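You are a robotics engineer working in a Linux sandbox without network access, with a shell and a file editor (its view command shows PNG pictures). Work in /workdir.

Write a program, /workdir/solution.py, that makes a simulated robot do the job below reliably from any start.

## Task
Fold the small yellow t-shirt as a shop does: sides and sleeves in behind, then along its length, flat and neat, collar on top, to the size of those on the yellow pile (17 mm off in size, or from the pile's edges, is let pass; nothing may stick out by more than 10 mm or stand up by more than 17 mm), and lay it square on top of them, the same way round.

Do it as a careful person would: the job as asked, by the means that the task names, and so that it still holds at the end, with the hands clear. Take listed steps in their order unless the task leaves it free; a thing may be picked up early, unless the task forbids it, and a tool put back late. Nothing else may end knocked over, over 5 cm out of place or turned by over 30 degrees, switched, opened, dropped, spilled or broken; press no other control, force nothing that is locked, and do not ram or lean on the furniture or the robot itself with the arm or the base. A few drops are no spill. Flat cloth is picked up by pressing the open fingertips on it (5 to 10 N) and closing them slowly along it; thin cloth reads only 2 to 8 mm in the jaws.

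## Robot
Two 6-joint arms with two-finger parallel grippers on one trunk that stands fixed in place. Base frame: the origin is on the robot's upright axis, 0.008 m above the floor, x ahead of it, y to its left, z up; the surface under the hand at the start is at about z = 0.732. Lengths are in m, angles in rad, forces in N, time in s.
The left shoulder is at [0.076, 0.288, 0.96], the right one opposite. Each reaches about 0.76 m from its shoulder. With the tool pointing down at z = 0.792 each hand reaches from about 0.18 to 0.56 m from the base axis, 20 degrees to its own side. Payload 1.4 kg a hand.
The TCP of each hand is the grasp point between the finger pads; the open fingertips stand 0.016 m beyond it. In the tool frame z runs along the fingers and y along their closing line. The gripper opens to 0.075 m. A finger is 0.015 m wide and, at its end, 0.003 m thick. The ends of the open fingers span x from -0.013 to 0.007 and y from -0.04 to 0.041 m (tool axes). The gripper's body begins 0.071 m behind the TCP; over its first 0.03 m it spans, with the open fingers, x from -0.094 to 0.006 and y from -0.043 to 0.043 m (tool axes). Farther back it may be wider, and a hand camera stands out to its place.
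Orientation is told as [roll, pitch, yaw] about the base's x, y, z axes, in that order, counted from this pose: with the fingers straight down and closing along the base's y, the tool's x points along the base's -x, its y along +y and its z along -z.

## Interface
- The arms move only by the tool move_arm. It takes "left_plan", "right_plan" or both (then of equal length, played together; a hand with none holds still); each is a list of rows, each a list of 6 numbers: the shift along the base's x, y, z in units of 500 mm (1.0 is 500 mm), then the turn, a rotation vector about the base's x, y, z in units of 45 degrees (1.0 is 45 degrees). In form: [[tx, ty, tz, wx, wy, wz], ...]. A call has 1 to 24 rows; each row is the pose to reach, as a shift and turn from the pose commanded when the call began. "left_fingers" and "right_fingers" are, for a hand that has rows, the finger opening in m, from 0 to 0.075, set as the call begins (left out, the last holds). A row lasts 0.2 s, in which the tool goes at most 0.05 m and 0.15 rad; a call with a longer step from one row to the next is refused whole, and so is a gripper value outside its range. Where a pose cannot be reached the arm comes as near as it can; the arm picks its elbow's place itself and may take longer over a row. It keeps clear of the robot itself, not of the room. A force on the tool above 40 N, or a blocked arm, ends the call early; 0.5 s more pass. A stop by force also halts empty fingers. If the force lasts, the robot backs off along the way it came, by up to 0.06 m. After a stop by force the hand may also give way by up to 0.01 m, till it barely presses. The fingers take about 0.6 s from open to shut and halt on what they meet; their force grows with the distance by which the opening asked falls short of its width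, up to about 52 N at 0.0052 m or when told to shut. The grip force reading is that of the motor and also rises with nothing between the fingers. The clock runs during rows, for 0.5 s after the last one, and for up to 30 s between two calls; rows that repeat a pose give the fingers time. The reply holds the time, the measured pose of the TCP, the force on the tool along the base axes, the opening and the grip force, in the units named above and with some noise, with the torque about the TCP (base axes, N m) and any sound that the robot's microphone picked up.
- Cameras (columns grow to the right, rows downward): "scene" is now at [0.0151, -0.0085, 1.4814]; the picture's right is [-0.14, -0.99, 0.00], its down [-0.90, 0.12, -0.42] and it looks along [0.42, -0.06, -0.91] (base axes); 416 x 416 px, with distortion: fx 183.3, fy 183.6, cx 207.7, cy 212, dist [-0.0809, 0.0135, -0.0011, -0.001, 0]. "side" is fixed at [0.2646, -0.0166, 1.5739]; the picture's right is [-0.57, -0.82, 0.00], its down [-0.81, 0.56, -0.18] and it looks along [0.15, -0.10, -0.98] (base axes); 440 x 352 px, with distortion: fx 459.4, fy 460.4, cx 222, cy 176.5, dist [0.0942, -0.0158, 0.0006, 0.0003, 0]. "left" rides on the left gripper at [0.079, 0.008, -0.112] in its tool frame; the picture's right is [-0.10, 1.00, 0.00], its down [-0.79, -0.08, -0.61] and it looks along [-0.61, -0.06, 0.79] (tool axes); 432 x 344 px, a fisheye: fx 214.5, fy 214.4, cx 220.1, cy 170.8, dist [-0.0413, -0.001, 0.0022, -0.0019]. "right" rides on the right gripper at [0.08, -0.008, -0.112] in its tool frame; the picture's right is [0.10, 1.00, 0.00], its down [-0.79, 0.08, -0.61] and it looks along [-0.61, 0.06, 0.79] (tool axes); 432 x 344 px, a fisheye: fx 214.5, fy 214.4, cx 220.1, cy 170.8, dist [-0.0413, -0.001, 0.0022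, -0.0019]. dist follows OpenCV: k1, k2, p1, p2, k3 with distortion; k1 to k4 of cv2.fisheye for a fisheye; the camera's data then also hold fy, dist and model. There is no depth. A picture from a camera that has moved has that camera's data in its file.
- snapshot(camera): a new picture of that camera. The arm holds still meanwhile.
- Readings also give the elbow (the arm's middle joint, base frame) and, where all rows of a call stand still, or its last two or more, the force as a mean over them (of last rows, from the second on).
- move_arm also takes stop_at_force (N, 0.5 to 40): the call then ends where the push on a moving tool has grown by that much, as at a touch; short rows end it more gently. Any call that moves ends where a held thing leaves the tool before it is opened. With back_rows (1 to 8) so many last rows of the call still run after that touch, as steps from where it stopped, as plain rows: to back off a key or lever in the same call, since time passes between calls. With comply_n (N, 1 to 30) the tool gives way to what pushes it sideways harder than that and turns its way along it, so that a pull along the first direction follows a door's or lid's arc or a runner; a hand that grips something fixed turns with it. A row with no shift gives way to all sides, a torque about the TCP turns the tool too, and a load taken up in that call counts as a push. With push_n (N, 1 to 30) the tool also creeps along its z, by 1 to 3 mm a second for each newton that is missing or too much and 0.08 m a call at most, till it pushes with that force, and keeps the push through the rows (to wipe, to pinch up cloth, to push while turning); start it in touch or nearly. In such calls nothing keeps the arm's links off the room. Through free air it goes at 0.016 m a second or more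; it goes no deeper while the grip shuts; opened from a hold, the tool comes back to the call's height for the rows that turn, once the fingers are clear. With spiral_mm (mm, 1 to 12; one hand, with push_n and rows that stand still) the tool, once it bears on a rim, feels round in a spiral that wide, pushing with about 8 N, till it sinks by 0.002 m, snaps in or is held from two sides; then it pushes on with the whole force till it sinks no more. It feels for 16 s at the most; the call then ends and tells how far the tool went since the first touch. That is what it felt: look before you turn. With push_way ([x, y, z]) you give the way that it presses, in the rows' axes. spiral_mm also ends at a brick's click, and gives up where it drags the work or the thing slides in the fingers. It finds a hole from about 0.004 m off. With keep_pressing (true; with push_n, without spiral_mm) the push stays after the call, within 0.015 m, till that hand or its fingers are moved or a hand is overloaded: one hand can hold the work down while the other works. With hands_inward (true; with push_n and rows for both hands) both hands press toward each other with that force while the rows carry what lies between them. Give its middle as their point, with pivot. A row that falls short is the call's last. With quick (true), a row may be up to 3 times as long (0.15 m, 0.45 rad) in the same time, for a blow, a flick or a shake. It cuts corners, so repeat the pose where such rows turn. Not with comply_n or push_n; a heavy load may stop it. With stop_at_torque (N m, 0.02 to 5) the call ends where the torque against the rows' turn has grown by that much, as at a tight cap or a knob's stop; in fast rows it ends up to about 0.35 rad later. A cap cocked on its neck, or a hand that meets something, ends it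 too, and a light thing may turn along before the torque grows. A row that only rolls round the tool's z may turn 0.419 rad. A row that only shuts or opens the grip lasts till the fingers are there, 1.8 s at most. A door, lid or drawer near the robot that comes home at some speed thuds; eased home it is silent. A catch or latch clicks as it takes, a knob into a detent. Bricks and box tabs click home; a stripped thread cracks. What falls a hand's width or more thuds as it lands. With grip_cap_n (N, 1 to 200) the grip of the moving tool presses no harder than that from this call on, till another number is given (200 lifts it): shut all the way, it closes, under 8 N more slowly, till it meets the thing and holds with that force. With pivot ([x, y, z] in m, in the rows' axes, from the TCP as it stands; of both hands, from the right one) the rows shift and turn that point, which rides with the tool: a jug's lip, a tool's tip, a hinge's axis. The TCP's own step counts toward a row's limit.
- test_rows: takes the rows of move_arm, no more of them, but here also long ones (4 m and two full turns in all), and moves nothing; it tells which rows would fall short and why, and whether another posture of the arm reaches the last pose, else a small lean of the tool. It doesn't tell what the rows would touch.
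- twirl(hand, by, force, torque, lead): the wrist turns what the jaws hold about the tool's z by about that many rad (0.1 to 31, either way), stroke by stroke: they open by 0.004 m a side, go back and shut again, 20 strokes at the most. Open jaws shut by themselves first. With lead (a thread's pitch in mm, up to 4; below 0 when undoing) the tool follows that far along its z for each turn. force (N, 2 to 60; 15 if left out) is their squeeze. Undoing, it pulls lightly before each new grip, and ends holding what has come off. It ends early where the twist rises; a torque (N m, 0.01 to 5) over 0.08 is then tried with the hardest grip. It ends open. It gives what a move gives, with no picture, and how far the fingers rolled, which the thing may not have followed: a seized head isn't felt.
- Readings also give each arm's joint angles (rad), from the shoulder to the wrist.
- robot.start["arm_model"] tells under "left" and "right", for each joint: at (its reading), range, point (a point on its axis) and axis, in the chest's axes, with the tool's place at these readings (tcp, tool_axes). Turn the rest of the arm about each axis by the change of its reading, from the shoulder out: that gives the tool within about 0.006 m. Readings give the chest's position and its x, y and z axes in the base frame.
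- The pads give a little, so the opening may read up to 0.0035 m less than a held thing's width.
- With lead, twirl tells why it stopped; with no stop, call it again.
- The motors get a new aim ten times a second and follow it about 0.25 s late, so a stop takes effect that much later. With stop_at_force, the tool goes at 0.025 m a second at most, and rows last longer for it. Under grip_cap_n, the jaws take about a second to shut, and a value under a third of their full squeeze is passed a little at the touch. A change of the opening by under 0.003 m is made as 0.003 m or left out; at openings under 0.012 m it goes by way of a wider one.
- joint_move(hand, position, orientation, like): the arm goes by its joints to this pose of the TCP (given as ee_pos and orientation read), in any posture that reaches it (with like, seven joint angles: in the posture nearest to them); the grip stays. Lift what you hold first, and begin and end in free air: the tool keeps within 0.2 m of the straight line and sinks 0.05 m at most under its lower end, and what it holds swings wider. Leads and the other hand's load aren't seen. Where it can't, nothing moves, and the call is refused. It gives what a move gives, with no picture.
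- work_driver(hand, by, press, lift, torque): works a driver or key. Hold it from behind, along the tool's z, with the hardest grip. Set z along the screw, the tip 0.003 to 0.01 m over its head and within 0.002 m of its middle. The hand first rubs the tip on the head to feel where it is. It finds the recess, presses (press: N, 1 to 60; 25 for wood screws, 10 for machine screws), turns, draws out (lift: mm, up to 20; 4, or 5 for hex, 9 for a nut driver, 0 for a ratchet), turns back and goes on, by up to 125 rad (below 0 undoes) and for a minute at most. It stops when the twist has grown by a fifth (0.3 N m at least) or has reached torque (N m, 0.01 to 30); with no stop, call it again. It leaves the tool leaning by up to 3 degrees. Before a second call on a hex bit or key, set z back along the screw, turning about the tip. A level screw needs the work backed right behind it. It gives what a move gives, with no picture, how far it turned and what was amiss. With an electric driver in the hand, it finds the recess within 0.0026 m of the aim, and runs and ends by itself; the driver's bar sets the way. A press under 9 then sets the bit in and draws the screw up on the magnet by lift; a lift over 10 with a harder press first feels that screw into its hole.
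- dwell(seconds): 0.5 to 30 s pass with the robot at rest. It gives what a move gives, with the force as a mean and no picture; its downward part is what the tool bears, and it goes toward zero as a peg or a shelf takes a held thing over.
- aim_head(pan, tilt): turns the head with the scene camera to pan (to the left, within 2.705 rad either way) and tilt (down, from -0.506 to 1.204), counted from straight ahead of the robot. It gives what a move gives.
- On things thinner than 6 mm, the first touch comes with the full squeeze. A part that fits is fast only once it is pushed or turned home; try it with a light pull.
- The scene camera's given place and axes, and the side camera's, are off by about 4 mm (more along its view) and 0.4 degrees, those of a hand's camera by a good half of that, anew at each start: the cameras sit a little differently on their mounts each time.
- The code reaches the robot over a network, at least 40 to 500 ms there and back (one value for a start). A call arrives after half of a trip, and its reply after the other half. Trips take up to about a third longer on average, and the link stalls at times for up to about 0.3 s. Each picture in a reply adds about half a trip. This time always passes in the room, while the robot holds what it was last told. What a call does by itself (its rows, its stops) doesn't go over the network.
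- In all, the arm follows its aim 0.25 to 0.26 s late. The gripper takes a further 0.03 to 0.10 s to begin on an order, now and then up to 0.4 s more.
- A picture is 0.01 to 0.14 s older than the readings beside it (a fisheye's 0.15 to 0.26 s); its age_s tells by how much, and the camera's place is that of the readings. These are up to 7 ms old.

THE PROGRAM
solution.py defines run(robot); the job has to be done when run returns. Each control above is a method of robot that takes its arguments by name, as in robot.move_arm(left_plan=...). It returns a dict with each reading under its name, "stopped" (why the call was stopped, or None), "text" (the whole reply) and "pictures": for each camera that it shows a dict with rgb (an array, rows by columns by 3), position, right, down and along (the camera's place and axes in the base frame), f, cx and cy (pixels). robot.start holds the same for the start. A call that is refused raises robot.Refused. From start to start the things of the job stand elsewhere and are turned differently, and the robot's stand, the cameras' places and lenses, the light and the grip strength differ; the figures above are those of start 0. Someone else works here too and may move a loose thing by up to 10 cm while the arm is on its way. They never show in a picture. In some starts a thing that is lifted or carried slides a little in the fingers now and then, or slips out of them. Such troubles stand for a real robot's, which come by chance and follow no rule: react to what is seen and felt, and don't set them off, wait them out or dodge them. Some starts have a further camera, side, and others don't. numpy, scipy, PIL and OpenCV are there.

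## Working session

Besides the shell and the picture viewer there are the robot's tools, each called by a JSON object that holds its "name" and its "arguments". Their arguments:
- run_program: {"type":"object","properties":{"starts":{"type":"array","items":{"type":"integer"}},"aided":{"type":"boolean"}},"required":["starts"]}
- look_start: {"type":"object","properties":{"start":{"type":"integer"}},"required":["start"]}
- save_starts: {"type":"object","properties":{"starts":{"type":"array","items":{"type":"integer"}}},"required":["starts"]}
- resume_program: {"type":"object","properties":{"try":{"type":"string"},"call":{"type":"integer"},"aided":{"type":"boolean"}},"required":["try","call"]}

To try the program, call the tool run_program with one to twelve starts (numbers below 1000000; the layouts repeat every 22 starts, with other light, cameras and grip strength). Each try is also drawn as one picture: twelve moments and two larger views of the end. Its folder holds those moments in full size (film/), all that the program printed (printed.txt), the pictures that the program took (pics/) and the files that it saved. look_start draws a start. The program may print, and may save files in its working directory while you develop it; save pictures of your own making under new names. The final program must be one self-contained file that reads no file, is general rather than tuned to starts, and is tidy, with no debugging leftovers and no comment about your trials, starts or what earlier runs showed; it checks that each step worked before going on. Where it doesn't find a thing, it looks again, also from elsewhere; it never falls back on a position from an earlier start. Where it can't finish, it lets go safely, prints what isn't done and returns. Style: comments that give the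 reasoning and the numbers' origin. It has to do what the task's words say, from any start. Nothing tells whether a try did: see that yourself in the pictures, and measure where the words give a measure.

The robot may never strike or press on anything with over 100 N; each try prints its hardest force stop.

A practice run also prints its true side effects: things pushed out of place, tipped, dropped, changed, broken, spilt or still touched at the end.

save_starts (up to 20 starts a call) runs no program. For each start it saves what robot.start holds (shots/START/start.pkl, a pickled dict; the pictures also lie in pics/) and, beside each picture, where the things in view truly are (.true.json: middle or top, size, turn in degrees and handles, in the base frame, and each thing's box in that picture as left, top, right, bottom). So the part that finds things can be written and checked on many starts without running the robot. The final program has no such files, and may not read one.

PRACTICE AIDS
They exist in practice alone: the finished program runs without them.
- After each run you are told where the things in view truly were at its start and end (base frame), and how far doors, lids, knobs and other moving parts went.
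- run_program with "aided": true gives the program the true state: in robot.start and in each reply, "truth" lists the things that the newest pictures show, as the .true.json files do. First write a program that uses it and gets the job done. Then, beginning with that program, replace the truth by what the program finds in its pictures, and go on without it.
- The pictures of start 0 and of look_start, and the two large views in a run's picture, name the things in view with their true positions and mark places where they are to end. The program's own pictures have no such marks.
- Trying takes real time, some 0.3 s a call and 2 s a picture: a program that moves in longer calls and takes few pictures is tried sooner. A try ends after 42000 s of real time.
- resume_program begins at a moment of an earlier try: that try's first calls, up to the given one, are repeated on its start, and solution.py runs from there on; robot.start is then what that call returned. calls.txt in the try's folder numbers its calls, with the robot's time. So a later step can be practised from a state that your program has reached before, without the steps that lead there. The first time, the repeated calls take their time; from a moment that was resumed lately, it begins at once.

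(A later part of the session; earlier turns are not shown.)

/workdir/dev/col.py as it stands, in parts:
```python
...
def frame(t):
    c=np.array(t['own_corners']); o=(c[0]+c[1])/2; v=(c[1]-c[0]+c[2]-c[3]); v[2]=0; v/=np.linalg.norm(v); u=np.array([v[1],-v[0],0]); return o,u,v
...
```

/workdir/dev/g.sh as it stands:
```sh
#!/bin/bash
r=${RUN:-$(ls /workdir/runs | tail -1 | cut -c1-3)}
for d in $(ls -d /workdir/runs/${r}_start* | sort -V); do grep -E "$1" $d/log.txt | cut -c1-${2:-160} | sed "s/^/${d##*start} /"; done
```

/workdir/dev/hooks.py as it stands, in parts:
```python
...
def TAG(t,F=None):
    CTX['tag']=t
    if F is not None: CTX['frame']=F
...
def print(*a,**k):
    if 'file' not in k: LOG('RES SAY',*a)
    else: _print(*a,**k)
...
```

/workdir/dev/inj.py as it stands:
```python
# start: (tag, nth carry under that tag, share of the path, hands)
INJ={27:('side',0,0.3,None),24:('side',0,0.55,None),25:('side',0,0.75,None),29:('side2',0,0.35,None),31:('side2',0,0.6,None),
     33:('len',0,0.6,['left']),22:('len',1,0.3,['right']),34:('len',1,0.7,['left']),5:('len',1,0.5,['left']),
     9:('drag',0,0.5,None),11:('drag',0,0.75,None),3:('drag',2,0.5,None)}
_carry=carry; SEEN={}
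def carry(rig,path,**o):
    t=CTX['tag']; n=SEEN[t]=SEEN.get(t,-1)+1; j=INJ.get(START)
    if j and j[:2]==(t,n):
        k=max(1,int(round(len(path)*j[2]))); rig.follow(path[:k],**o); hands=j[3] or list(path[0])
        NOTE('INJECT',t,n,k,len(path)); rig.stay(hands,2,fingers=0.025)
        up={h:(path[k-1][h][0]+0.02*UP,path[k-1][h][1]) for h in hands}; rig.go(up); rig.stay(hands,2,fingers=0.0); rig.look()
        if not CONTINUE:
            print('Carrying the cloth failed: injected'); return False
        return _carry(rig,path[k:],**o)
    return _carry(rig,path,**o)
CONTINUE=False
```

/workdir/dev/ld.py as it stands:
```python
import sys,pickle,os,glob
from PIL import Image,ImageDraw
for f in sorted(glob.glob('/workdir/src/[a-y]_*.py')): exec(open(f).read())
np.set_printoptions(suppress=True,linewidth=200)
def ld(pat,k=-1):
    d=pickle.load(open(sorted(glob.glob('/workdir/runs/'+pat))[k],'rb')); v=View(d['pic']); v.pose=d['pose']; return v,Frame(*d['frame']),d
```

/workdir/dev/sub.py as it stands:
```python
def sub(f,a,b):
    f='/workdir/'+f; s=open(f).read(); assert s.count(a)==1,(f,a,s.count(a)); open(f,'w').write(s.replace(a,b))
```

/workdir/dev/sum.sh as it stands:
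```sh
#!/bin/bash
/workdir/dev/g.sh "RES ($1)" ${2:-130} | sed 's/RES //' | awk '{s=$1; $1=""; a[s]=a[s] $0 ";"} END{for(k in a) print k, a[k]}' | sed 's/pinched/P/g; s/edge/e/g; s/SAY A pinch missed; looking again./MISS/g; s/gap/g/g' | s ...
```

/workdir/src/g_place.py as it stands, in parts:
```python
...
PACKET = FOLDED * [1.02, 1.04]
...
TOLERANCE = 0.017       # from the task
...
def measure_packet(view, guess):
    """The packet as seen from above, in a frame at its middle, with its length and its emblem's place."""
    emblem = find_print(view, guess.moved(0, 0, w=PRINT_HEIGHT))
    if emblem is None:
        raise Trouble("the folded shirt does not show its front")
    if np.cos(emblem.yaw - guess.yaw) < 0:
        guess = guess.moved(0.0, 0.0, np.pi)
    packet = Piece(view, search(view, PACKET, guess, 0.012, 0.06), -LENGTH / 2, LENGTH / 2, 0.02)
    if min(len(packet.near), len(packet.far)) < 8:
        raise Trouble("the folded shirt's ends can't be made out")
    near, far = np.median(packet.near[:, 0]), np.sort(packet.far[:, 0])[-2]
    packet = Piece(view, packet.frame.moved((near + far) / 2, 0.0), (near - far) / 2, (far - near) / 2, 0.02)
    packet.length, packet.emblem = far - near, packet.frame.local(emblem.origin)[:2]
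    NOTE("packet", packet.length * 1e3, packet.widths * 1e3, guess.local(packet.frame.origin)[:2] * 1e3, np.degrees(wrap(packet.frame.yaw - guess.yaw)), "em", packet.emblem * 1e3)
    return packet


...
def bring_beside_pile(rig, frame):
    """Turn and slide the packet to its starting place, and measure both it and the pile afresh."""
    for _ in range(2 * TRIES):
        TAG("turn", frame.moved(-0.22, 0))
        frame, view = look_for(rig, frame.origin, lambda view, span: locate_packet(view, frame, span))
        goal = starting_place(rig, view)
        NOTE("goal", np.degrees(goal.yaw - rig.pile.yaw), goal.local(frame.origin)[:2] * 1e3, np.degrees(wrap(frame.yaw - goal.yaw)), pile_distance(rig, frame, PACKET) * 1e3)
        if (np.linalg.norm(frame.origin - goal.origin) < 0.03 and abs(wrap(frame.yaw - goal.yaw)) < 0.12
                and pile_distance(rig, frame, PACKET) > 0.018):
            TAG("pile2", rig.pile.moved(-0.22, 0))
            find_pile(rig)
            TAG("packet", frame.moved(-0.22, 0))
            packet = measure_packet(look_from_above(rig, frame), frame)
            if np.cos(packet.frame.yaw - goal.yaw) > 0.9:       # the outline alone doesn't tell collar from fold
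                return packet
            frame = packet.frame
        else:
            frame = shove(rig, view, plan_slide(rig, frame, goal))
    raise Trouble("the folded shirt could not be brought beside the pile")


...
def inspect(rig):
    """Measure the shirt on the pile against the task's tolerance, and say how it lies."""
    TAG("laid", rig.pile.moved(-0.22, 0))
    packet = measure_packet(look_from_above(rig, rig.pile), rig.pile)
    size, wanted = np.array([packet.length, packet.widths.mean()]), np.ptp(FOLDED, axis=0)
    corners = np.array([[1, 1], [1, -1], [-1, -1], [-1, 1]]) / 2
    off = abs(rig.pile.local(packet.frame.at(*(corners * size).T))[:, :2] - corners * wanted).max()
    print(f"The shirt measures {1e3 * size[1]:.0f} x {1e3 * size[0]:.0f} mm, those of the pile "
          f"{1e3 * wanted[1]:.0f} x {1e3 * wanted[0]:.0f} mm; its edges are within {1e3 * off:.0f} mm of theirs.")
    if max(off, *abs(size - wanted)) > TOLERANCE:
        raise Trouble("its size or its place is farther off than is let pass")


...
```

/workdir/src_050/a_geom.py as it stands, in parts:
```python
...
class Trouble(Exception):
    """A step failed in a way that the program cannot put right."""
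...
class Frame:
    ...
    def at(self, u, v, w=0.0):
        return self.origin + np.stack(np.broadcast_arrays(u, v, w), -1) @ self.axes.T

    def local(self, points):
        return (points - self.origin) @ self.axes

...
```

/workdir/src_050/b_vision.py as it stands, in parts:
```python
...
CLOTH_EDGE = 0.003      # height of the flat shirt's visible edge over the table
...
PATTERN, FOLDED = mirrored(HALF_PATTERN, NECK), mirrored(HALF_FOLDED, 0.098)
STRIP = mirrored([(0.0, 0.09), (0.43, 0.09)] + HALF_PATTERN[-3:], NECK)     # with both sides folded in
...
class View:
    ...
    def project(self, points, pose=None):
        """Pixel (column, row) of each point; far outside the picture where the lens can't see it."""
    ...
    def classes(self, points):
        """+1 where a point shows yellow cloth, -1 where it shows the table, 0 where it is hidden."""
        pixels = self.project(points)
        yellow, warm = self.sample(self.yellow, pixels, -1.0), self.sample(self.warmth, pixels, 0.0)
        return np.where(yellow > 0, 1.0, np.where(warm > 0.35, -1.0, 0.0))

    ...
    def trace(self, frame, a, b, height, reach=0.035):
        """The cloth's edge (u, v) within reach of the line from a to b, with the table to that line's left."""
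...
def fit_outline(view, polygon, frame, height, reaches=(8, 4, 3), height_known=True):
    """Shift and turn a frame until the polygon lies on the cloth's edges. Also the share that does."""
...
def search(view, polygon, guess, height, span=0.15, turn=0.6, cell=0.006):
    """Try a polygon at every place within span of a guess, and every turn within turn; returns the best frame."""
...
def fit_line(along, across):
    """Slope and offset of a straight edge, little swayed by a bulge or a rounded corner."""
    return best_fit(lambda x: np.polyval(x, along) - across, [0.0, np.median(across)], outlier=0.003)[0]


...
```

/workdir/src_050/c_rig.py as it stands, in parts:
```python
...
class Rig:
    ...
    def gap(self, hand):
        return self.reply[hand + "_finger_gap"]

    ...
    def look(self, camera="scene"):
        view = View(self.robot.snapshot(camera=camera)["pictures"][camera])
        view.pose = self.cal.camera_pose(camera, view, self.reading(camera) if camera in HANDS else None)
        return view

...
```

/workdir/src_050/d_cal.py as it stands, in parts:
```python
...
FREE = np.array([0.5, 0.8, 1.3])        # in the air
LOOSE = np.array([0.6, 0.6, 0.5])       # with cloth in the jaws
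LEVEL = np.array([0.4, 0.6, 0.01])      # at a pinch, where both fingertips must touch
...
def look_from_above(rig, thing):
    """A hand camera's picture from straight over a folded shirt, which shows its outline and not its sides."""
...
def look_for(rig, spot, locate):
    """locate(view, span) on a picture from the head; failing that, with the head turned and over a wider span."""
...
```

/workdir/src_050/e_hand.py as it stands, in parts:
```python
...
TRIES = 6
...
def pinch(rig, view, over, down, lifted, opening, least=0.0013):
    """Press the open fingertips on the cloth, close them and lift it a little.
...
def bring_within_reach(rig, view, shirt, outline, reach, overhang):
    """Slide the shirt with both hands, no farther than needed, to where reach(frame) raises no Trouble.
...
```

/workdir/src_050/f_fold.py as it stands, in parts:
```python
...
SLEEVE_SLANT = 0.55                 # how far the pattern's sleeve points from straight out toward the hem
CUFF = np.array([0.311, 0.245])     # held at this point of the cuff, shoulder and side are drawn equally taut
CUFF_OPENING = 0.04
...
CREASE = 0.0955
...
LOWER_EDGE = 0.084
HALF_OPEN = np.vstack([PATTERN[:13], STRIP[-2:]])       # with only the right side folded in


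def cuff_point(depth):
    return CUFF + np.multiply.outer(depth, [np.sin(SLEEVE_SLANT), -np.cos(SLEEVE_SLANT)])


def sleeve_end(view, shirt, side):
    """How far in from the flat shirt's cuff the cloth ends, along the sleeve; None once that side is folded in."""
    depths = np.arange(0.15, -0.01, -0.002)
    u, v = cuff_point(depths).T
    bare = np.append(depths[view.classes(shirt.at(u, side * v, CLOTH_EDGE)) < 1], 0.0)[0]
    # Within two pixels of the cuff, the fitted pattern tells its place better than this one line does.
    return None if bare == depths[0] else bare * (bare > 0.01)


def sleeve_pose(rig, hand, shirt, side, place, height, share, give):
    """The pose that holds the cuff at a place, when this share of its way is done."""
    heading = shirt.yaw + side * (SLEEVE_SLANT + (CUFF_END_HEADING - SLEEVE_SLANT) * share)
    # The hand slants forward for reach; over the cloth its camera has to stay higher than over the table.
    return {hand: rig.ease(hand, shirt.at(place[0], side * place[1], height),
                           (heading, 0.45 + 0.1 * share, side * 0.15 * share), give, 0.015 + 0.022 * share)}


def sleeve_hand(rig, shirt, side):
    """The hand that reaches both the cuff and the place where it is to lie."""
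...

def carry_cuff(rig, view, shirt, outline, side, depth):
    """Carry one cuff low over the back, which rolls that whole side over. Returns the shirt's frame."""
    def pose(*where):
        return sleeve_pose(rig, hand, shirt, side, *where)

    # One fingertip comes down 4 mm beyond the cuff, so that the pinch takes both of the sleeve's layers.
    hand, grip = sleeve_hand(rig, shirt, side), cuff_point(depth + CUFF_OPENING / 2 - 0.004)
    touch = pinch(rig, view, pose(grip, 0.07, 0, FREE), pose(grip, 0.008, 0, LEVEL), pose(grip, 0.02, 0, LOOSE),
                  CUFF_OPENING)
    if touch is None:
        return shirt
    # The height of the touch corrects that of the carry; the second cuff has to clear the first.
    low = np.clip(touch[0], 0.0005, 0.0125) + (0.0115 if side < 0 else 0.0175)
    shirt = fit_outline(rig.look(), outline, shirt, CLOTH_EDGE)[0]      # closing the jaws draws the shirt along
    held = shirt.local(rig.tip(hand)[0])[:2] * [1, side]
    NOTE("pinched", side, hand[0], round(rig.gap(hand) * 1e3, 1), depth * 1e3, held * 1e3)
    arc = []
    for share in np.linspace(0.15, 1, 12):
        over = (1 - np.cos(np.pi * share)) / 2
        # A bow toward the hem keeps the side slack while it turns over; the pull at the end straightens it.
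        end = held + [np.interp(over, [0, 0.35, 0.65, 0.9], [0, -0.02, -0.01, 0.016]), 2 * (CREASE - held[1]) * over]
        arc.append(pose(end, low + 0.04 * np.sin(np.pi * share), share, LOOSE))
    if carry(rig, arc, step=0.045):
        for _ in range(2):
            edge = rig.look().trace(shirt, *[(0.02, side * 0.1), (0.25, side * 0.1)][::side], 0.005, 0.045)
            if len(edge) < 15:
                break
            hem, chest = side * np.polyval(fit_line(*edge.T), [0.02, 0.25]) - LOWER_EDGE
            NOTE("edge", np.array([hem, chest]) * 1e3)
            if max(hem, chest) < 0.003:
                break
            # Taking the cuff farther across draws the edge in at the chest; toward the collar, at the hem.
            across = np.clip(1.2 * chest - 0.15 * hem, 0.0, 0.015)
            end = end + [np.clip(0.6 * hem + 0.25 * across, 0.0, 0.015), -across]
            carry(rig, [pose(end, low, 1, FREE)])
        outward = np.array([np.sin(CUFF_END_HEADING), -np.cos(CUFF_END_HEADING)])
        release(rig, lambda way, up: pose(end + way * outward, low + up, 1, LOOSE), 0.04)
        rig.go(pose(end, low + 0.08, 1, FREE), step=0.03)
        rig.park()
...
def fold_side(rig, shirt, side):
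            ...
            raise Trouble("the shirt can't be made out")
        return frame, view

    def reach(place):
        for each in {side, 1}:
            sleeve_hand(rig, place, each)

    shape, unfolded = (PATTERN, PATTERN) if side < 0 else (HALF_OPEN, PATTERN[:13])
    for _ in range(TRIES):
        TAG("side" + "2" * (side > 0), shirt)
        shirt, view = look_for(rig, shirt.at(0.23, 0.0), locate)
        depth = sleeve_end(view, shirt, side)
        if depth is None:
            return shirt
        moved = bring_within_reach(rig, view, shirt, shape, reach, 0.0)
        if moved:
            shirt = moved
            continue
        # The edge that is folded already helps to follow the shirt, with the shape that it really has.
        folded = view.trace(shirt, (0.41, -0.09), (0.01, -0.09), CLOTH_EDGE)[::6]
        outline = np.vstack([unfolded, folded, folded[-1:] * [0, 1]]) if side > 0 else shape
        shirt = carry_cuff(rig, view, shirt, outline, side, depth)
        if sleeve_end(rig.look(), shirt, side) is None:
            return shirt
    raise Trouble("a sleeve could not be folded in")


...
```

```bash
cd /workdir; dev/sum.sh 'FAIL|SAY|INJ|pinched|edge|strip|at ' 200 | sed 's/those of the pile 181 x 218 mm; its es are//; s/SAY Carrying the cloth failed: injected;//' | cut -c1-750; cat dev/zoom.py; ls dev; for s in 27 24 29 31 34 5; do ls runs/051_start$s | grep -E 'v(0[3-9]|1[0-9]|2[0-2])' | sed 's/.pkl//; s/scene_//' | tr '\n' ' '; echo; done
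```

```text
3  P -1 r 3.1 0.0 [327 220]; e [-7 1]; P 1 l 2.9 -0.0 [318 218]; e [2 -1]; strip [162 178] [82 82 83 87 91] [79 83 85 87 89]; strip [163 178] [82 84 83 88 89] [83 84 85 87 90]; at [107 36] 16.6; at [83 16] 18.6; INJECT drag 2 1 2;  at [58 -4] 10.5; at [27 -4] -6.1; at [11 0] -5.0; at [2 0] 0.0; SAY The shirt measures 180 x 218 mm,  within 5 mm of theirs.; SAY Done.;
5  P -1 r 3.2 -0.0 [326 216]; e [1 0]; P 1 l 3.0 -0.0 [326 218]; e [-1 -1]; strip [164 178] [86 83 84 88 91] [82 84 86 87 89]; strip [166 179] [87 84 85 88 90] [83 85 87 87 90]; INJECT len 1 6 11;  strip [171 174] [85 86 88 61 55] [84 86 87 86 86]; FAIL <run_path>.Trouble: the collar can't be made out | run:1511 fold_length:1235 look_for:789 first_plan:676 first_plan:673 attempt:787 <lambda>:1235 find_strip:1130; SAY Not done: folding along the length, laying the shirt square on the pile (the collar can't be made out).;
9  P -1 r 3.0 -0.0 [330 212]; e [-4 0]; P 1 l 3.0 -0.0 [326 218]; e [2 -1]; strip [164 179] [88 83 84 89 92] [80 84 86 87 88]; INJECT drag 0 2 4;  at [100 37] 15.4; at [76 16] 20.6; at [54 -1] 12.0; at [26 0] -1.7; at [11 1] -0.3; at [0 1] 0.1; SAY The shirt measures 189 x 213 mm,  within 10 mm of theirs.; SAY Done.;
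11  P -1 r 3.2 -0.0 [323 218]; e [0 -2]; P 1 l 3.2 -0.0 [323 220]; e [-5 0]; strip [162 175] [83 83 83 86 89] [82 83 83 85 88]; INJECT drag 0 3 4;  at [117 61] 22.7; at [96 45] 30; at [77 17] 24.6; at [50 -1] 12.3; at [19 -1] -1.9; at [0 3] 1.1; SAY The shirt measures 182 x 216 mm,  within 13 mm of theirs.; SAY Done.;
22  P -1 r 3.2 -0.0 [322 219]; e [3 0]; e [3 0]; P 1 l 3.2 -0.0 [325 214]; e [-1 2]; strip [167 180] [85 85 85 89 90] [85 85 87 89 89]; strip [167 179] [86 84 86 90 88] [85 85 86 88 89]; INJECT len 1 3 11;  strip [171 180] [89 85 87 90 88] [82 86 89 89 75]; strip [170 182] [88 84 90 90 89] [84 87 88 91 90]; at [101 43] 15.8; at [77 28] 25.2; at [54 12] 23.2; at [28 0] 15.0; at [10 -9] -1.7; at [1 -6] 0.6; SAY The shirt measures 193 x 222 mm,  within 16 mm of theirs.; SAY Done.;
24  P -1 r 3.2 -0.0 [323 221]; INJECT side 0 7 12;  P 1 l 3.2 -0.0 [322 218]; e [-3 -1]; strip [247 185] [123 116 107 99 93] [121 115 106 101 93]; strip [243 185] [122 113 106 100 93] [119 116 105 101 93]; FAIL <run_path>.Trouble: the shirt's folded sides can't be made out | run:1513 lay_on_pile:1442 bring_beside_pile:1377 measure_packet:1310 __init__:336; SAY Not done: laying the shirt square on the pile (the shirt's folded sides can't be made out).;
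25  P -1 r 3.2 -0.0 [324 219]; INJECT side 0 9 12;  P 1 l 3.2 -0.0 [320 219]; e [-6 0]; strip [175 180] [86 88 87 90 91] [86 88 90 90 90]; strip [177 181] [90 88 88 91 91] [88 89 90 90 90]; at [111 32] 14.9; at [85 15] 16.1; at [58 1] 9.9; at [26 -4] 0.6; at [10 -3] -5.6; at [2 1] 1.0; SAY The shirt measures 186 x 223 mm,  within 7 mm of theirs.; SAY Done.;
27  P -1 r 3.0 -0.0 [327 219]; INJECT side 0 4 12;  P -1 r 3.3 126 [384 104]; P 1 l 3.0 -0.0 [321 217]; e [0 -1]; strip [211 209] [89 121 122 118 94] [59 84 112 118 95]; strip [252 213] [121 121 116 109 101] [115 123 124 125 96]; strip [251 213] [124 124 116 109 99] [112 121 123 125 99]; at [116 49] 14.6; at [93 48] 28.2; at [73 22] 27.9; at [46 1] 18.4; at [10 -2] 2.3; at [-2 -4] -0.3; SAY The shirt measures 221 x 233 mm,  within 30 mm of theirs.; FAIL <run_path>.Trouble: its size or its place is farther off than is let pass | run:1516 inspect:1494; SAY Not done: laying the shirt square on the pile (its size or its place is farther off than is let pass).;
29  P -1 l 3.0 -0.0 [323 222]; e [3 2]; P 1 l 3.4 -0.0 [322 218]; INJECT side2 0 4 12;  MISS; P 1 l 3.8 100 [369 136]; P 1 l 3.8 84 [353 151]; e [46 29]; e [51 20]; strip [197 158] [68 110 83 61 83] [77 96 94 83 78]; strip [201 155] [64 105 83 63 84] [86 95 92 82 77]; at [110 32] 12.5; at [84 32] 20.7; at [58 19] 24.1; at [32 1] 22.2; at [12 -18] -2.7; at [2 -14] 1.0; SAY The shirt measures 197 x 221 mm,  within 25 mm of theirs.; FAIL <run_path>.Trouble: its size or its place is farther off than is let pass | run:1516 inspect:1494; SAY Not done: laying the shirt square on the pile (its size or its place is farther off than is let pass).;
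31  P -1 r 3.0 -0.0 [327 218]; e [1 -1]; P 1 l 3.0 -0.0 [327 217]; INJECT side2 0 7 12;  strip [249 191] [123 116 109 102 97] [84 117 109 102 97]; at [77 40] 12.4; at [81 31] 31; at [67 5] 22.6; at [46 -13] 4.3; at [30 -12] -15.5; at [13 -3] -14.9; at [-8 20] 3.2; at [-9 15] -0.8; SAY The shirt measures 211 x 226 mm,  within 22 mm of theirs.; FAIL <run_path>.Trouble: its size or its place is farther off than is let pass | run:1516 inspect:1494; SAY Not done: laying the shirt square on the pile (its size or its place is farther off than is let pass).;
33  P -1 r 2.9 -0.0 [325 219]; e [0 0]; P 1 l 2.9 -0.0 [323 219]; e [-1 -1]; strip [164 176] [83 83 84 87 90] [81 84 85 87 88]; INJECT len 0 2 3;  strip [163 182] [82 84 86 89 90] [83 84 85 88 92]; strip [163 182] [84 82 85 90 91] [80 85 86 89 91]; SAY The upper half came out too long; laying it over again.; at [100 25] 13.1; at [77 -1] 11.4; at [49 -9] -2.7; at [23 0] -10.9; at [12 2] 0.2; at [1 -1] -0.7; SAY The shirt measures 191 x 214 mm,  within 19 mm of theirs.; FAIL <run_path>.Trouble: its size or its place is farther off than is let pass | run:1516 inspect:1494; SAY Not done: laying the shirt square on the pile (its size or its place is farther off than is let pass).;
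34  P -1 r 3.0 -0.0 [326 219]; e [6 3]; e [0 -2]; P 1 r 3.2 -0.0 [322 213]; e [-4 1]; strip [165 178] [82 83 85 89 87] [83 84 86 87 88]; strip [164 179] [86 83 85 90 89] [83 83 86 88 89]; INJECT len 1 8 11;  FAIL <run_path>.Trouble: the collar can't be made out | run:1511 fold_length:1235 look_for:789 first_plan:676 first_plan:673 attempt:787 <lambda>:1235 find_strip:1130; SAY Not done: folding along the length, laying the shirt square on the pile (the collar can't be made out).;
"""zoom.py files: top views, contrast enhanced, 10 mm ticks"""
exec(open('/workdir/dev/ld.py').read())
ims=[]; q=float(os.environ.get('Q',0.0008)); n=int(os.environ.get('N',6))
for f in sys.argv[1:]:
    v,F,d=ld(f.split('runs/')[-1]); P=F.moved(0.22,0); g=0.135-np.arange(int(0.27/q))*q; h=0.12-np.arange(int(0.24/q))*q
    uv=v.project(P.at(g[:,None],h,0.018)).astype(np.float32); a=cv2.remap(d['pic']['rgb'],uv[...,0],uv[...,1],2).astype(np.float32); a*=190/np.percentile(a[...,0],80)
    y=a.mean(2); a=(a+3*(cv2.GaussianBlur(y,(0,0),1)-cv2.GaussianBlur(y,(0,0),6))[...,None]).clip(0,255).astype(np.uint8)
    for x in np.arange(-0.11,0.111,0.01): cv2.line(a,(int((0.12-x)/q),len(g)-5),(int((0.12-x)/q),len(g)),(0,0,255))
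    for su in(-1,1):
        for sv in(-1,1): x,y=int((0.12-sv*0.0945)/q),int((0.135-su*0.1145)/q); cv2.polylines(a,[np.array([[x+12*sv,y],[x,y],[x,y+12*su]])],False,(0,0,255))
    cv2.putText(a,f.split('runs/')[-1].replace('_start',':').split('/')[0]+' '+f.split('_')[-1][:-4],(3,12),0,0.4,(255,0,255)); ims.append(a)
ims+=[ims[0]*0]*(-len(ims)%n)
Image.fromarray(np.vstack([np.hstack(ims[k:k+n]) for k in range(0,len(ims),n)])).save('/tmp/a.png')
base.py
bias.py
calan.py
calan2.py
calan3.py
caltest.py
cam.py
ce.py
col.py
colfit.py
crop.py
dbg.py
dr.py
e1.py
e2.py
e3.py
e4.py
e5.py
e6.py
e7.py
e8.py
edge.py
env.py
fan.py
feas.py
feas2.py
fin.py
final.sh
fo.py
g.sh
hooks.py
inj.py
kin.py
kin0.py
land.py
last.sh
lay.py
ld.py
low.py
mk.sh
mont.py
p1.py
p2.py
p3.py
p4.py
pat.py
pf.py
pf2.py
plate.py
pm.py
prof.py
psize.py
recal.py
s1.py
s2.py
s3.py
s4.py
s5.py
seq.py
snag.py
stack.sh
sub.py
sum.sh
t1.py
t2.py
t3.py
tips.py
tmpl.py
top.py
tops.sh
trk.py
trk2.py
trk3.py
v.py
vw.py
wide.py
x0.py
x1.py
x2.py
x3.py
x4.py
yaw.py
zoom.py
v03_side v04_side v05_side v06_side v07_side v08_side v09_side v10_side v11_side v12_side v13_side2 v14_side2 v15_side2 v16_side2 v17_side2 v18_strip v19_len v20_strip v21_len v22_strip 
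v03_side v04_side v05_side v06_side v07_side v08_side v09_side v10_side2 v11_side2 v12_side2 v13_side2 v14_side2 v15_strip v16_len v17_strip v18_len v19_len v20_cend v21_turn v22_turn 
v03_side v04_side v05_side v06_side v07_side v08_side v09_side v10_side2 v11_side2 v12_side2 v13_side2 v14_side2 v15_side2 v16_side2 v17_side2 v18_side2 v19_side2 v20_side2 v21_side2 v22_side2 
v03_side v04_side v05_side v06_side v07_side v08_side2 v09_side2 v10_side2 v11_side2 v12_side2 v13_strip v14_len v15_len v16_cend v17_turn v18_turn v19_turn v20_turn v21_turn v22_turn 
v03_side v04_side v05_side v06_side v07_side v08_side v09_side v10_side v11_side2 v12_side2 v13_side2 v14_side2 v15_side2 v16_strip v17_len v18_strip v19_len v20_len v21_len v22_strip 
v03_side v04_side v05_side v06_side v07_side v08_side2 v09_side2 v10_side2 v11_side2 v12_side2 v13_strip v14_len v15_strip v16_len v17_len v18_len v19_strip v20_len v21_strip v22_strip 
```

```bash
cd /workdir && cat > dev/flat.py <<'EOF'
"""flat.py start:vNN ... : scene views laid flat in the logged frame"""
exec(open('/workdir/dev/ld.py').read())
r=os.environ.get('RUN') or sorted(os.listdir('/workdir/runs'))[-1][:3]
ims=[]; q=float(os.environ.get('Q',0.0018)); n=int(os.environ.get('N',5))
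for s in sys.argv[1:]:
    a,b=s.split(':'); v,F,d=ld(f'{r}_start{a}/v{int(b):02d}_*.pkl'); g=0.56-np.arange(int(0.6/q))*q; h=0.29-np.arange(int(0.58/q))*q
    uv=v.project(F.at(g[:,None],h,0.008)).astype(np.float32); a=cv2.remap(d['pic']['rgb'],uv[...,0],uv[...,1],2).astype(np.float32); a*=190/np.percentile(a[...,0],80)
    y=a.mean(2); a=(a+3*(cv2.GaussianBlur(y,(0,0),1)-cv2.GaussianBlur(y,(0,0),6))[...,None]).clip(0,255).astype(np.uint8)
    cv2.polylines(a,[np.int32(np.c_[0.29-STRIP[:,1],0.56-STRIP[:,0]]/q)],True,(0,0,255))
    cv2.putText(a,s,(3,12),0,0.45,(255,0,255)); ims.append(a)
ims+=[ims[0]*0]*(-len(ims)%n)
Image.fromarray(np.vstack([np.hstack(ims[k:k+n]) for k in range(0,len(ims),n)])).save('/tmp/a.png')
EOF
python3 dev/flat.py 27:7 27:12 24:10 25:10 31:13 29:17 34:22 5:19 22:21 33:18; ls runs/051_start22 runs/051_start33| grep strip | tr '\n' ' '
```

```text
v16_scene_strip.pkl v18_scene_strip.pkl v22_scene_strip.pkl v24_scene_strip.pkl v13_scene_strip.pkl v16_scene_strip.pkl v18_scene_strip.pkl 
```

View /tmp/a.png

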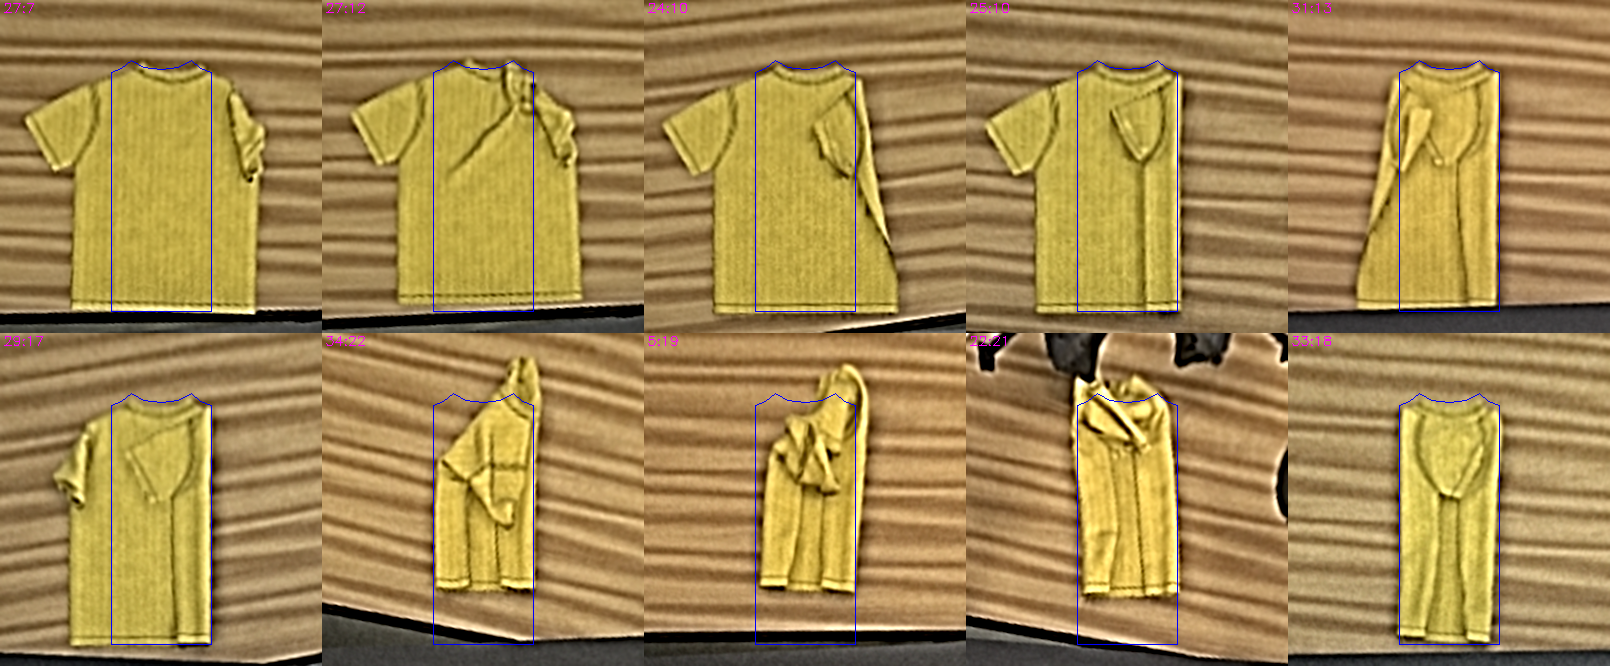

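```bash
cd /workdir && python3 - <<'EOF'
exec(open('dev/ld.py').read())
NOTE=TAG=lambda *a:None
for s,n,side in ((27,7,-1),(29,17,1),(24,10,-1),(31,13,1),(25,10,-1),(27,3,-1)):
    v,F,d=ld(f'051_start{s}/v{n:02d}_*.pkl')
    shape, unfolded = (PATTERN, PATTERN) if side < 0 else (HALF_OPEN, PATTERN[:13])
    f=search(v,shape,F,CLOTH_EDGE,0.15); f,sh=fit_outline(v,unfolded,f,CLOTH_EDGE)
    print(s,n,'share',round(sh,2),(F.local(f.origin)*1e3).round(),np.degrees(f.yaw-F.yaw).round(1))
    for G in (F,f):
        depths=np.arange(0.2,-0.02,-0.002); u,w=cuff_point(depths).T
        print('   ',''.join('.?#'[int(c)+1] for c in v.classes(G.at(u,side*w,CLOTH_EDGE))))
        e=v.trace(G,*[(0.02,side*0.1),(0.25,side*0.1)][::side],0.005,0.08); print('   ',len(e),(side*np.polyval(fit_line(*e.T),[.02,.25])*1e3).round())
EOF
```

```text
27 7 share 0.61 [ 0. -2.  0.] -2.0
    ################################################..............................................................
    48 [169. 177.]
    ######################################........................................................................
    48 [167. 166.]
29 17 share 0.35 [-4. -0.  0.] 0.2
    ################################################..............................................................
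    48 [166. 166.]
    ##################################################............................................................
    48 [167. 166.]
24 10 share 0.67 [-0. -1.  0.] 0.0
    ##################............................................................................................
    48 [171. 125.]
    #################.............................................................................................
    48 [171. 124.]
31 13 share 0.19 [0. 0. 0.] 0.0
    #####################.........................................................................................
    48 [171. 128.]
    ####################..........................................................................................
    48 [171. 128.]
25 10 share 0.6 [ 0. -1.  0.] -0.0
    ##############................................................................................................
    48 [95. 94.]
    #############.................................................................................................
    48 [95. 94.]
27 3 share 0.78 [ 0. -0.  0.] 0.0
    #####################################################################################################.........
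    47 [167. 167.]
    #####################################################################################################.........
    47 [167. 167.]
```

```bash
cd /workdir && python3 - <<'EOF'
exec(open('dev/sub.py').read())
f='src/f_fold.py'
s=open(f).read()
a=s.index("def cuff_point(depth):"); b=s.index("def sleeve_pose(")
s=s[:a]+'''def sleeve_end(view, shirt, side):
    """How far out from the shirt's middle the cloth reaches, on the line that the cuff is carried along."""
    vs = np.arange(0.07, CUFF[1] - 0.012, 0.002)
    # Within three pixels of the cuff, the fitted pattern tells its place better than this one line does.
    return np.append(vs[view.classes(shirt.at(CUFF[0], side * vs, CLOTH_EDGE)) < 0], CUFF[1])[0]


def side_excess(view, shirt, side):
    """How much too far out a side's edge lies, at the hem and at the chest; nothing while it is hidden."""
    edge = view.trace(shirt, *[(0.02, side * 0.1), (0.25, side * 0.1)][::side], 0.005, 0.08)
    return side * np.polyval(fit_line(*edge.T), [0.02, 0.25]) - LOWER_EDGE if len(edge) >= 15 else np.zeros(2)


'''+s[b:]
open(f,'w').write(s)
sub(f,'''HALF_OPEN = np''','''SIDE_SEAM = 0.167       # a sleeve that doesn't reach beyond this has turned over onto the back
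HALF_OPEN = np''')
sub(f,"def carry_cuff(rig, view, shirt, outline, side, depth):","def carry_cuff(rig, view, shirt, outline, side):")
sub(f,'''    hand, grip = sleeve_hand(rig, shirt, side), cuff_point(depth + CUFF_OPENING / 2 - 0.004)
    touch = pinch(rig, view, pose(grip, 0.07, 0, FREE), pose(grip, 0.008, 0, LEVEL), pose(grip, 0.02, 0, LOOSE),
                  CUFF_OPENING)
''','''    hand, out, begun = sleeve_hand(rig, shirt, side), sleeve_end(view, shirt, side), 0.0
    grip = (CUFF[0], out) + (CUFF_OPENING / 2 - 0.004) * np.array([np.sin(SLEEVE_SLANT), -np.cos(SLEEVE_SLANT)])
    if out < SIDE_SEAM:     # dropped on the way: both fingertips go on the sleeve, so as not to take the back with it
        grip, begun = (CUFF[0] + 0.01, out - 0.045), 0.55
    touch = pinch(rig, view, *[pose(grip, height, begun, give)
                               for height, give in ((0.07, FREE), (0.008, LEVEL), (0.02, LOOSE))], CUFF_OPENING)
''')
sub(f,'''    NOTE("pinched", side, hand[0], round(rig.gap(hand) * 1e3, 1), depth * 1e3, held * 1e3)
    arc = []
    for share in np.linspace(0.15, 1, 12):''','''    NOTE("pinched", side, hand[0], round(rig.gap(hand) * 1e3, 1), out * 1e3, held * 1e3)
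    if begun:
        held[1] = 2 * (out + 0.006) - held[1]       # where that spot lay on the flat shirt
    arc = []
    for share in np.linspace(begun + 0.15, 1, 12):''')
sub(f,'''        for _ in range(2):
            edge = rig.look().trace(shirt, *[(0.02, side * 0.1), (0.25, side * 0.1)][::side], 0.005, 0.045)
            if len(edge) < 15:
                break
            hem, chest = side * np.polyval(fit_line(*edge.T), [0.02, 0.25]) - LOWER_EDGE
            NOTE("edge", np.array([hem, chest]) * 1e3)
            if max(hem, chest) < 0.003:
''','''        for let_pass in np.linspace(0.003, 0.008, TRIES):
            hem, chest = side_excess(rig.look(), shirt, side)
            NOTE("edge", np.array([hem, chest]) * 1e3)
            if max(hem, chest) < let_pass:
''')
s=open(f).read()
a=s.index('''    for _ in range(TRIES):
        TAG("side"'''); b=s.index('''    raise Trouble("a sleeve could not be folded in")''')
s=s[:a]+'''    out = CUFF[1]
    for _ in range(TRIES):
        TAG("side" + "2" * (side > 0), shirt)
        if out >= SIDE_SEAM:    # once the sleeve has turned over, too little of the pattern is left to search for
            shirt, view = look_for(rig, shirt.at(0.23, 0.0), locate)
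            moved = bring_within_reach(rig, view, shirt, shape, reach, 0.0)
            if moved:
                shirt = moved
                continue
            # The edge that is folded already helps to follow the shirt, with the shape that it really has.
            folded = view.trace(shirt, (0.41, -0.09), (0.01, -0.09), CLOTH_EDGE)[::6]
            outline = np.vstack([unfolded, folded, folded[-1:] * [0, 1]]) if side > 0 else shape
        shirt = carry_cuff(rig, view, shirt, outline, side)
        view = rig.look()
        out = sleeve_end(view, shirt, side)
        NOTE("check", out * 1e3, side_excess(view, shirt, side) * 1e3)
        if max(out - CREASE, *side_excess(view, shirt, side)) < 0.014:
            return shirt
'''+s[b:]
open(f,'w').write(s)
sub(f,"a sleeve could not be folded in","a side could not be folded in")
EOF
python3 - <<'EOF'
exec(open('/workdir/dev/ld.py').read())
NOTE=TAG=lambda *a:None
import re
A=[];B=[]
for d in sorted(glob.glob('/workdir/runs/04[467]_start*')+glob.glob('/workdir/runs/050_start*')):
  n=d.split('runs/')[1]
  for t,side in(('side',-1),('side2',1)):
    fs=sorted(glob.glob(d+f'/v*_{t}.pkl')); shape, unfolded = (PATTERN, PATTERN) if side < 0 else (HALF_OPEN, PATTERN[:13])
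    # last view with the sleeve out and parked arms
    L=[ld(f.split('runs/')[1]) for f in fs]
    park=[k for k,(v,F,D) in enumerate(L) if D['tips']['left'][0][1]>0.5 and D['tips']['right'][0][1]<-0.5]
    v,F,D=L[park[-2]]; f=fit_outline(v,unfolded,search(v,shape,F,CLOTH_EDGE,0.15),CLOTH_EDGE)[0]
    o0=sleeve_end(v,f,side); folded = v.trace(f, (0.41, -0.09), (0.01, -0.09), CLOTH_EDGE)[::6]
    outline = np.vstack([unfolded, folded, folded[-1:] * [0, 1]]) if side > 0 else shape
    f=fit_outline(L[park[-2]+2][0],outline,f,CLOTH_EDGE)[0]
    v=L[-1][0]; A.append(np.r_[o0,sleeve_end(v,f,side),side_excess(v,f,side),side_excess(L[park[-2]+3][0],f,side)]*1e3)
    if A[-1][0]<244 or A[-1][1]>100 or max(A[-1][2:])>8: print(n,side,A[-1].round())
A=np.array(A); print(len(A),A.min(0).round(),A.mean(0).round(),A.max(0).round())
EOF
```

```text
044_start0 1 [245.  90.   2.  -1.  14.   3.]
044_start13 1 [245.  96.   3.   0.  15.  10.]
044_start6 -1 [245.  86.  -1.  -0.   9.   1.]
046_start17 -1 [245.  84.   1.  -2.  11.   8.]
047_start0 1 [245.  88.   5.  -3.  15.   1.]
047_start13 1 [245.  96.  -1.   1.  16.  10.]
047_start6 -1 [245.  88.   1.   0.   8.   3.]Traceback (most recent call last):
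  File "<stdin>", line 16, in <module>
IndexError: list index out of range
```

```bash
cd /workdir && python3 - <<'EOF'
exec(open('dev/sub.py').read())
g='src/g_place.py'
sub(g,'''    packet.length, packet.emblem = far - near, packet.frame.local(emblem.origin)[:2]
''','''    packet.length, packet.emblem = far - near, packet.frame.local(emblem.origin)[:2]
    packet.size = np.array([packet.length, packet.widths.mean()])
''')
sub(g,'''            packet = measure_packet(look_from_above(rig, frame), frame)
''','''            packet = measure_packet(look_from_above(rig, frame), frame)
            if abs(packet.size - np.ptp(PACKET, axis=0)).max() > TOLERANCE + 0.005:     # measured to about 5 mm
                raise Trouble("the folded shirt has not come out at the pile's size")
''')
sub(g,"size, wanted = np.array([packet.length, packet.widths.mean()]), np.ptp(FOLDED, axis=0)","size, wanted = packet.size, np.ptp(FOLDED, axis=0)")
sub(g,"with its length and its emblem's place","with its size and its emblem's place")
s=open('dev/inj.py').read()
s=s[:s.index('INJ={')]+'''INJ={27:('side',0,0.3,None),24:('side',0,0.55,None),25:('side',0,0.45,None),29:('side2',0,0.35,None),31:('side2',0,0.6,None),
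     33:('side',0,0.17,None),22:('side2',0,0.5,None),34:('side2',0,0.67,None),5:('side2',0,0.1,None),9:('side',0,0.67,None)}
'''+s[s.index('_carry=carry'):]
open('dev/inj.py','w').write(s)
EOF
dev/mk.sh dev/inj.py
```

```text
(no output)
```

{"name": "run_program", "arguments": {"starts": [27,24,25,29,31,33,22,34,5,9], "aided": true}}

```text
start 27: the program ran to its end; ended at 261 s after 165 calls; force stops 0; side effects: none; picture: runs/052_start27/film.png
truly, at the start (base frame, m): small yellow t-shirt middle [0.449, -0.039, 0.75], its own corners (two of the hem, then the upper outer ends) [[0.208, -0.193, 0.749], [0.226, 0.139, 0.75], [0.576, 0.207, 0.75], [0.55, -0.297, 0.75]], the middle of its top edge [0.651, -0.05, 0.749], 100% lying open; folded yellow t-shirt middle [0.436, -0.504, 0.779], turned -74.0 degrees; folded yellow t-shirt middle [0.446, -0.493, 0.758], turned -77.0 degrees
truly, at the end (base frame, m): small yellow t-shirt middle [0.431, -0.511, 0.803], its own corners (two of the hem, then the upper outer ends) [[0.486, -0.436, 0.794], [0.509, -0.537, 0.794], [0.431, -0.509, 0.794], [0.461, -0.508, 0.799]], the middle of its top edge [0.543, -0.481, 0.791], 28% lying open; folded yellow t-shirt middle [0.434, -0.51, 0.779], turned -75.0 degrees; folded yellow t-shirt middle [0.446, -0.494, 0.758], turned -77.0 degrees

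start 24: the program ran to its end; ended at 288 s after 181 calls; force stops 0; side effects: none; picture: runs/052_start24/film.png
truly, at the start (base frame, m): small yellow t-shirt middle [0.496, 0.045, 0.743], its own corners (two of the hem, then the upper outer ends) [[0.252, -0.105, 0.743], [0.276, 0.227, 0.743], [0.628, 0.288, 0.744], [0.592, -0.215, 0.744]], the middle of its top edge [0.698, 0.03, 0.743], 100% lying open; folded yellow t-shirt middle [0.414, -0.427, 0.772], turned -99.0 degrees; folded yellow t-shirt middle [0.424, -0.427, 0.751], turned -101.0 degrees
truly, at the end (base frame, m): small yellow t-shirt middle [0.409, -0.421, 0.796], its own corners (two of the hem, then the upper outer ends) [[0.507, -0.379, 0.789], [0.475, -0.475, 0.787], [0.447, -0.377, 0.795], [0.404, -0.431, 0.791]], the middle of its top edge [0.524, -0.448, 0.784], 27% lying open; folded yellow t-shirt middle [0.414, -0.427, 0.772], turned -99.0 degrees; folded yellow t-shirt middle [0.424, -0.427, 0.751], turned -101.0 degrees

start 25: the program ran to its end; ended at 95 s after 60 calls; force stops 0; side effects: none; picture: runs/052_start25/film.png
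truly, at the start (base frame, m): small yellow t-shirt middle [0.476, 0.031, 0.741], its own corners (two of the hem, then the upper outer ends) [[0.241, -0.131, 0.74], [0.247, 0.202, 0.741], [0.595, 0.281, 0.741], [0.586, -0.223, 0.741]], the middle of its top edge [0.678, 0.028, 0.74], 100% lying open; folded yellow t-shirt middle [0.375, -0.425, 0.77], turned -81.0 degrees; folded yellow t-shirt middle [0.386, -0.413, 0.748], turned -83.0 degrees
truly, at the end (base frame, m): small yellow t-shirt middle [0.568, 0.035, 0.746], its own corners (two of the hem, then the upper outer ends) [[0.388, -0.141, 0.74], [0.329, 0.139, 0.74], [0.67, 0.249, 0.74], [0.664, -0.014, 0.759]], the middle of its top edge [0.762, 0.001, 0.741], 70% lying open; folded yellow t-shirt middle [0.375, -0.425, 0.77], turned -81.0 degrees; folded yellow t-shirt middle [0.386, -0.413, 0.748], turned -83.0 degrees

start 29: the program ran to its end; ended at 328 s after 185 calls; force stops 0; side effects: none; picture: runs/052_start29/film.png
truly, at the start (base frame, m): small yellow t-shirt middle [0.46, 0.137, 0.738], its own corners (two of the hem, then the upper outer ends) [[0.234, -0.038, 0.738], [0.221, 0.295, 0.738], [0.564, 0.394, 0.739], [0.584, -0.11, 0.739]], the middle of its top edge [0.662, 0.145, 0.738], 100% lying open; folded yellow t-shirt middle [0.431, -0.325, 0.767], turned -55.0 degrees; folded yellow t-shirt middle [0.437, -0.315, 0.746], turned -57.0 degrees
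truly, at the end (base frame, m): small yellow t-shirt middle [0.435, -0.332, 0.789], its own corners (two of the hem, then the upper outer ends) [[0.468, -0.243, 0.782], [0.532, -0.347, 0.783], [0.414, -0.323, 0.782], [0.502, -0.332, 0.794]], the middle of its top edge [0.527, -0.261, 0.776], 29% lying open

start 31: the program ran to its end; ended at 229 s after 154 calls; force stops 0; side effects: none; picture: runs/052_start31/film.png
truly, at the start (base frame, m): small yellow t-shirt middle [0.408, 0.053, 0.744], its own corners (two of the hem, then the upper outer ends) [[0.171, -0.105, 0.743], [0.183, 0.227, 0.743], [0.532, 0.301, 0.744], [0.513, -0.204, 0.744]], the middle of its top edge [0.611, 0.045, 0.743], 100% lying open; folded yellow t-shirt middle [0.388, -0.402, 0.772], turned -98.0 degrees; folded yellow t-shirt middle [0.398, -0.404, 0.751], turned -101.0 degrees
truly, at the end (base frame, m): small yellow t-shirt middle [0.38, -0.397, 0.794], its own corners (two of the hem, then the upper outer ends) [[0.466, -0.377, 0.789], [0.43, -0.467, 0.788], [0.418, -0.378, 0.788], [0.424, -0.446, 0.803]], the middle of its top edge [0.494, -0.411, 0.784], 29% lying open; folded yellow t-shirt middle [0.38, -0.411, 0.772], turned -103.0 degrees; folded yellow t-shirt middle [0.397, -0.407, 0.751], turned -102.0 degrees

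start 33: the program ran to its end; ended at 258 s after 169 calls; force stops 0; side effects: none; picture: runs/052_start33/film.png
truly, at the start (base frame, m): small yellow t-shirt middle [0.441, -0.026, 0.735], its own corners (two of the hem, then the upper outer ends) [[0.208, -0.191, 0.735], [0.211, 0.142, 0.735], [0.558, 0.225, 0.736], [0.554, -0.279, 0.736]], the middle of its top edge [0.644, -0.028, 0.734], 100% lying open; folded yellow t-shirt middle [0.302, -0.443, 0.764], turned -85.0 degrees; folded yellow t-shirt middle [0.314, -0.433, 0.743], turned -88.0 degrees
truly, at the end (base frame, m): small yellow t-shirt middle [0.295, -0.442, 0.787], its own corners (two of the hem, then the upper outer ends) [[0.369, -0.42, 0.78], [0.368, -0.482, 0.78], [0.332, -0.395, 0.784], [0.349, -0.466, 0.787]], the middle of its top edge [0.408, -0.435, 0.776], 27% lying open; folded yellow t-shirt middle [0.302, -0.443, 0.764], turned -85.0 degrees; folded yellow t-shirt middle [0.314, -0.433, 0.743], turned -88.0 degrees

start 22: the program ran to its end; ended at 118 s after 75 calls; force stops 0; side effects: none; picture: runs/052_start22/film.png
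truly, at the start (base frame, m): small yellow t-shirt middle [0.489, -0.038, 0.735], its own corners (two of the hem, then the upper outer ends) [[0.285, -0.237, 0.734], [0.235, 0.092, 0.734], [0.564, 0.229, 0.735], [0.641, -0.27, 0.735]], the middle of its top edge [0.689, -0.007, 0.734], 100% lying open; folded yellow t-shirt middle [0.349, -0.512, 0.763], turned -117.0 degrees; folded yellow t-shirt middle [0.358, -0.51, 0.742], turned -119.0 degrees
truly, at the end (base frame, m): small yellow t-shirt middle [0.577, -0.047, 0.744], its own corners (two of the hem, then the upper outer ends) [[0.35, -0.037, 0.739], [0.419, 0.13, 0.734], [0.681, -0.077, 0.781], [0.698, -0.06, 0.743]], the middle of its top edge [0.761, -0.042, 0.734], 48% lying open; folded yellow t-shirt middle [0.349, -0.512, 0.763], turned -117.0 degrees; folded yellow t-shirt middle [0.358, -0.51, 0.742], turned -119.0 degrees

start 34: the program ran to its end; ended at 420 s after 250 calls; force stops 0; side effects: none; picture: runs/052_start34/film.png
truly, at the start (base frame, m): small yellow t-shirt middle [0.52, -0.101, 0.738], its own corners (two of the hem, then the upper outer ends) [[0.285, -0.263, 0.737], [0.292, 0.07, 0.738], [0.64, 0.149, 0.739], [0.629, -0.355, 0.738]], the middle of its top edge [0.723, -0.105, 0.737], 100% lying open; folded yellow t-shirt middle [0.384, -0.537, 0.767], turned -82.0 degrees; folded yellow t-shirt middle [0.394, -0.53, 0.746], turned -85.0 degrees
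truly, at the end (base frame, m): small yellow t-shirt middle [0.374, -0.536, 0.788], its own corners (two of the hem, then the upper outer ends) [[0.446, -0.488, 0.782], [0.468, -0.591, 0.786], [0.372, -0.507, 0.785], [0.428, -0.569, 0.787]], the middle of its top edge [0.491, -0.523, 0.779], 30% lying open; folded yellow t-shirt middle [0.384, -0.537, 0.767], turned -82.0 degrees; folded yellow t-shirt middle [0.394, -0.53, 0.746], turned -85.0 degrees

start 5: the program ran to its end; ended at 299 s after 160 calls; force stops 0; side effects: none; picture: runs/052_start5/film.png
truly, at the start (base frame, m): small yellow t-shirt middle [0.449, -0.039, 0.747], its own corners (two of the hem, then the upper outer ends) [[0.208, -0.193, 0.746], [0.226, 0.139, 0.746], [0.576, 0.207, 0.747], [0.55, -0.297, 0.747]], the middle of its top edge [0.651, -0.05, 0.746], 100% lying open; folded yellow t-shirt middle [0.436, -0.504, 0.775], turned -74.0 degrees; folded yellow t-shirt middle [0.446, -0.493, 0.754], turned -77.0 degrees
truly, at the end (base frame, m): small yellow t-shirt middle [0.43, -0.511, 0.798], its own corners (two of the hem, then the upper outer ends) [[0.504, -0.48, 0.794], [0.512, -0.522, 0.792], [0.446, -0.466, 0.795], [0.493, -0.535, 0.802]], the middle of its top edge [0.541, -0.482, 0.787], 29% lying open; folded yellow t-shirt middle [0.436, -0.504, 0.775], turned -74.0 degrees; folded yellow t-shirt middle [0.446, -0.493, 0.754], turned -77.0 degrees

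start 9: the program ran to its end; ended at 180 s after 111 calls; force stops 0; side effects: none; picture: runs/052_start9/film.png
truly, at the start (base frame, m): small yellow t-shirt middle [0.408, 0.053, 0.738], its own corners (two of the hem, then the upper outer ends) [[0.171, -0.105, 0.737], [0.183, 0.227, 0.737], [0.532, 0.301, 0.738], [0.513, -0.203, 0.738]], the middle of its top edge [0.611, 0.045, 0.737], 100% lying open; folded yellow t-shirt middle [0.388, -0.402, 0.766], turned -98.0 degrees; folded yellow t-shirt middle [0.398, -0.404, 0.745], turned -101.0 degrees
truly, at the end (base frame, m): small yellow t-shirt middle [0.559, 0.099, 0.744], its own corners (two of the hem, then the upper outer ends) [[0.503, -0.101, 0.75], [0.309, 0.036, 0.737], [0.519, 0.337, 0.736], [0.583, 0.127, 0.745]], the middle of its top edge [0.72, 0.171, 0.737], 71% lying open; folded yellow t-shirt middle [0.388, -0.402, 0.766], turned -98.0 degrees; folded yellow t-shirt middle [0.398, -0.404, 0.745], turned -101.0 degrees
```

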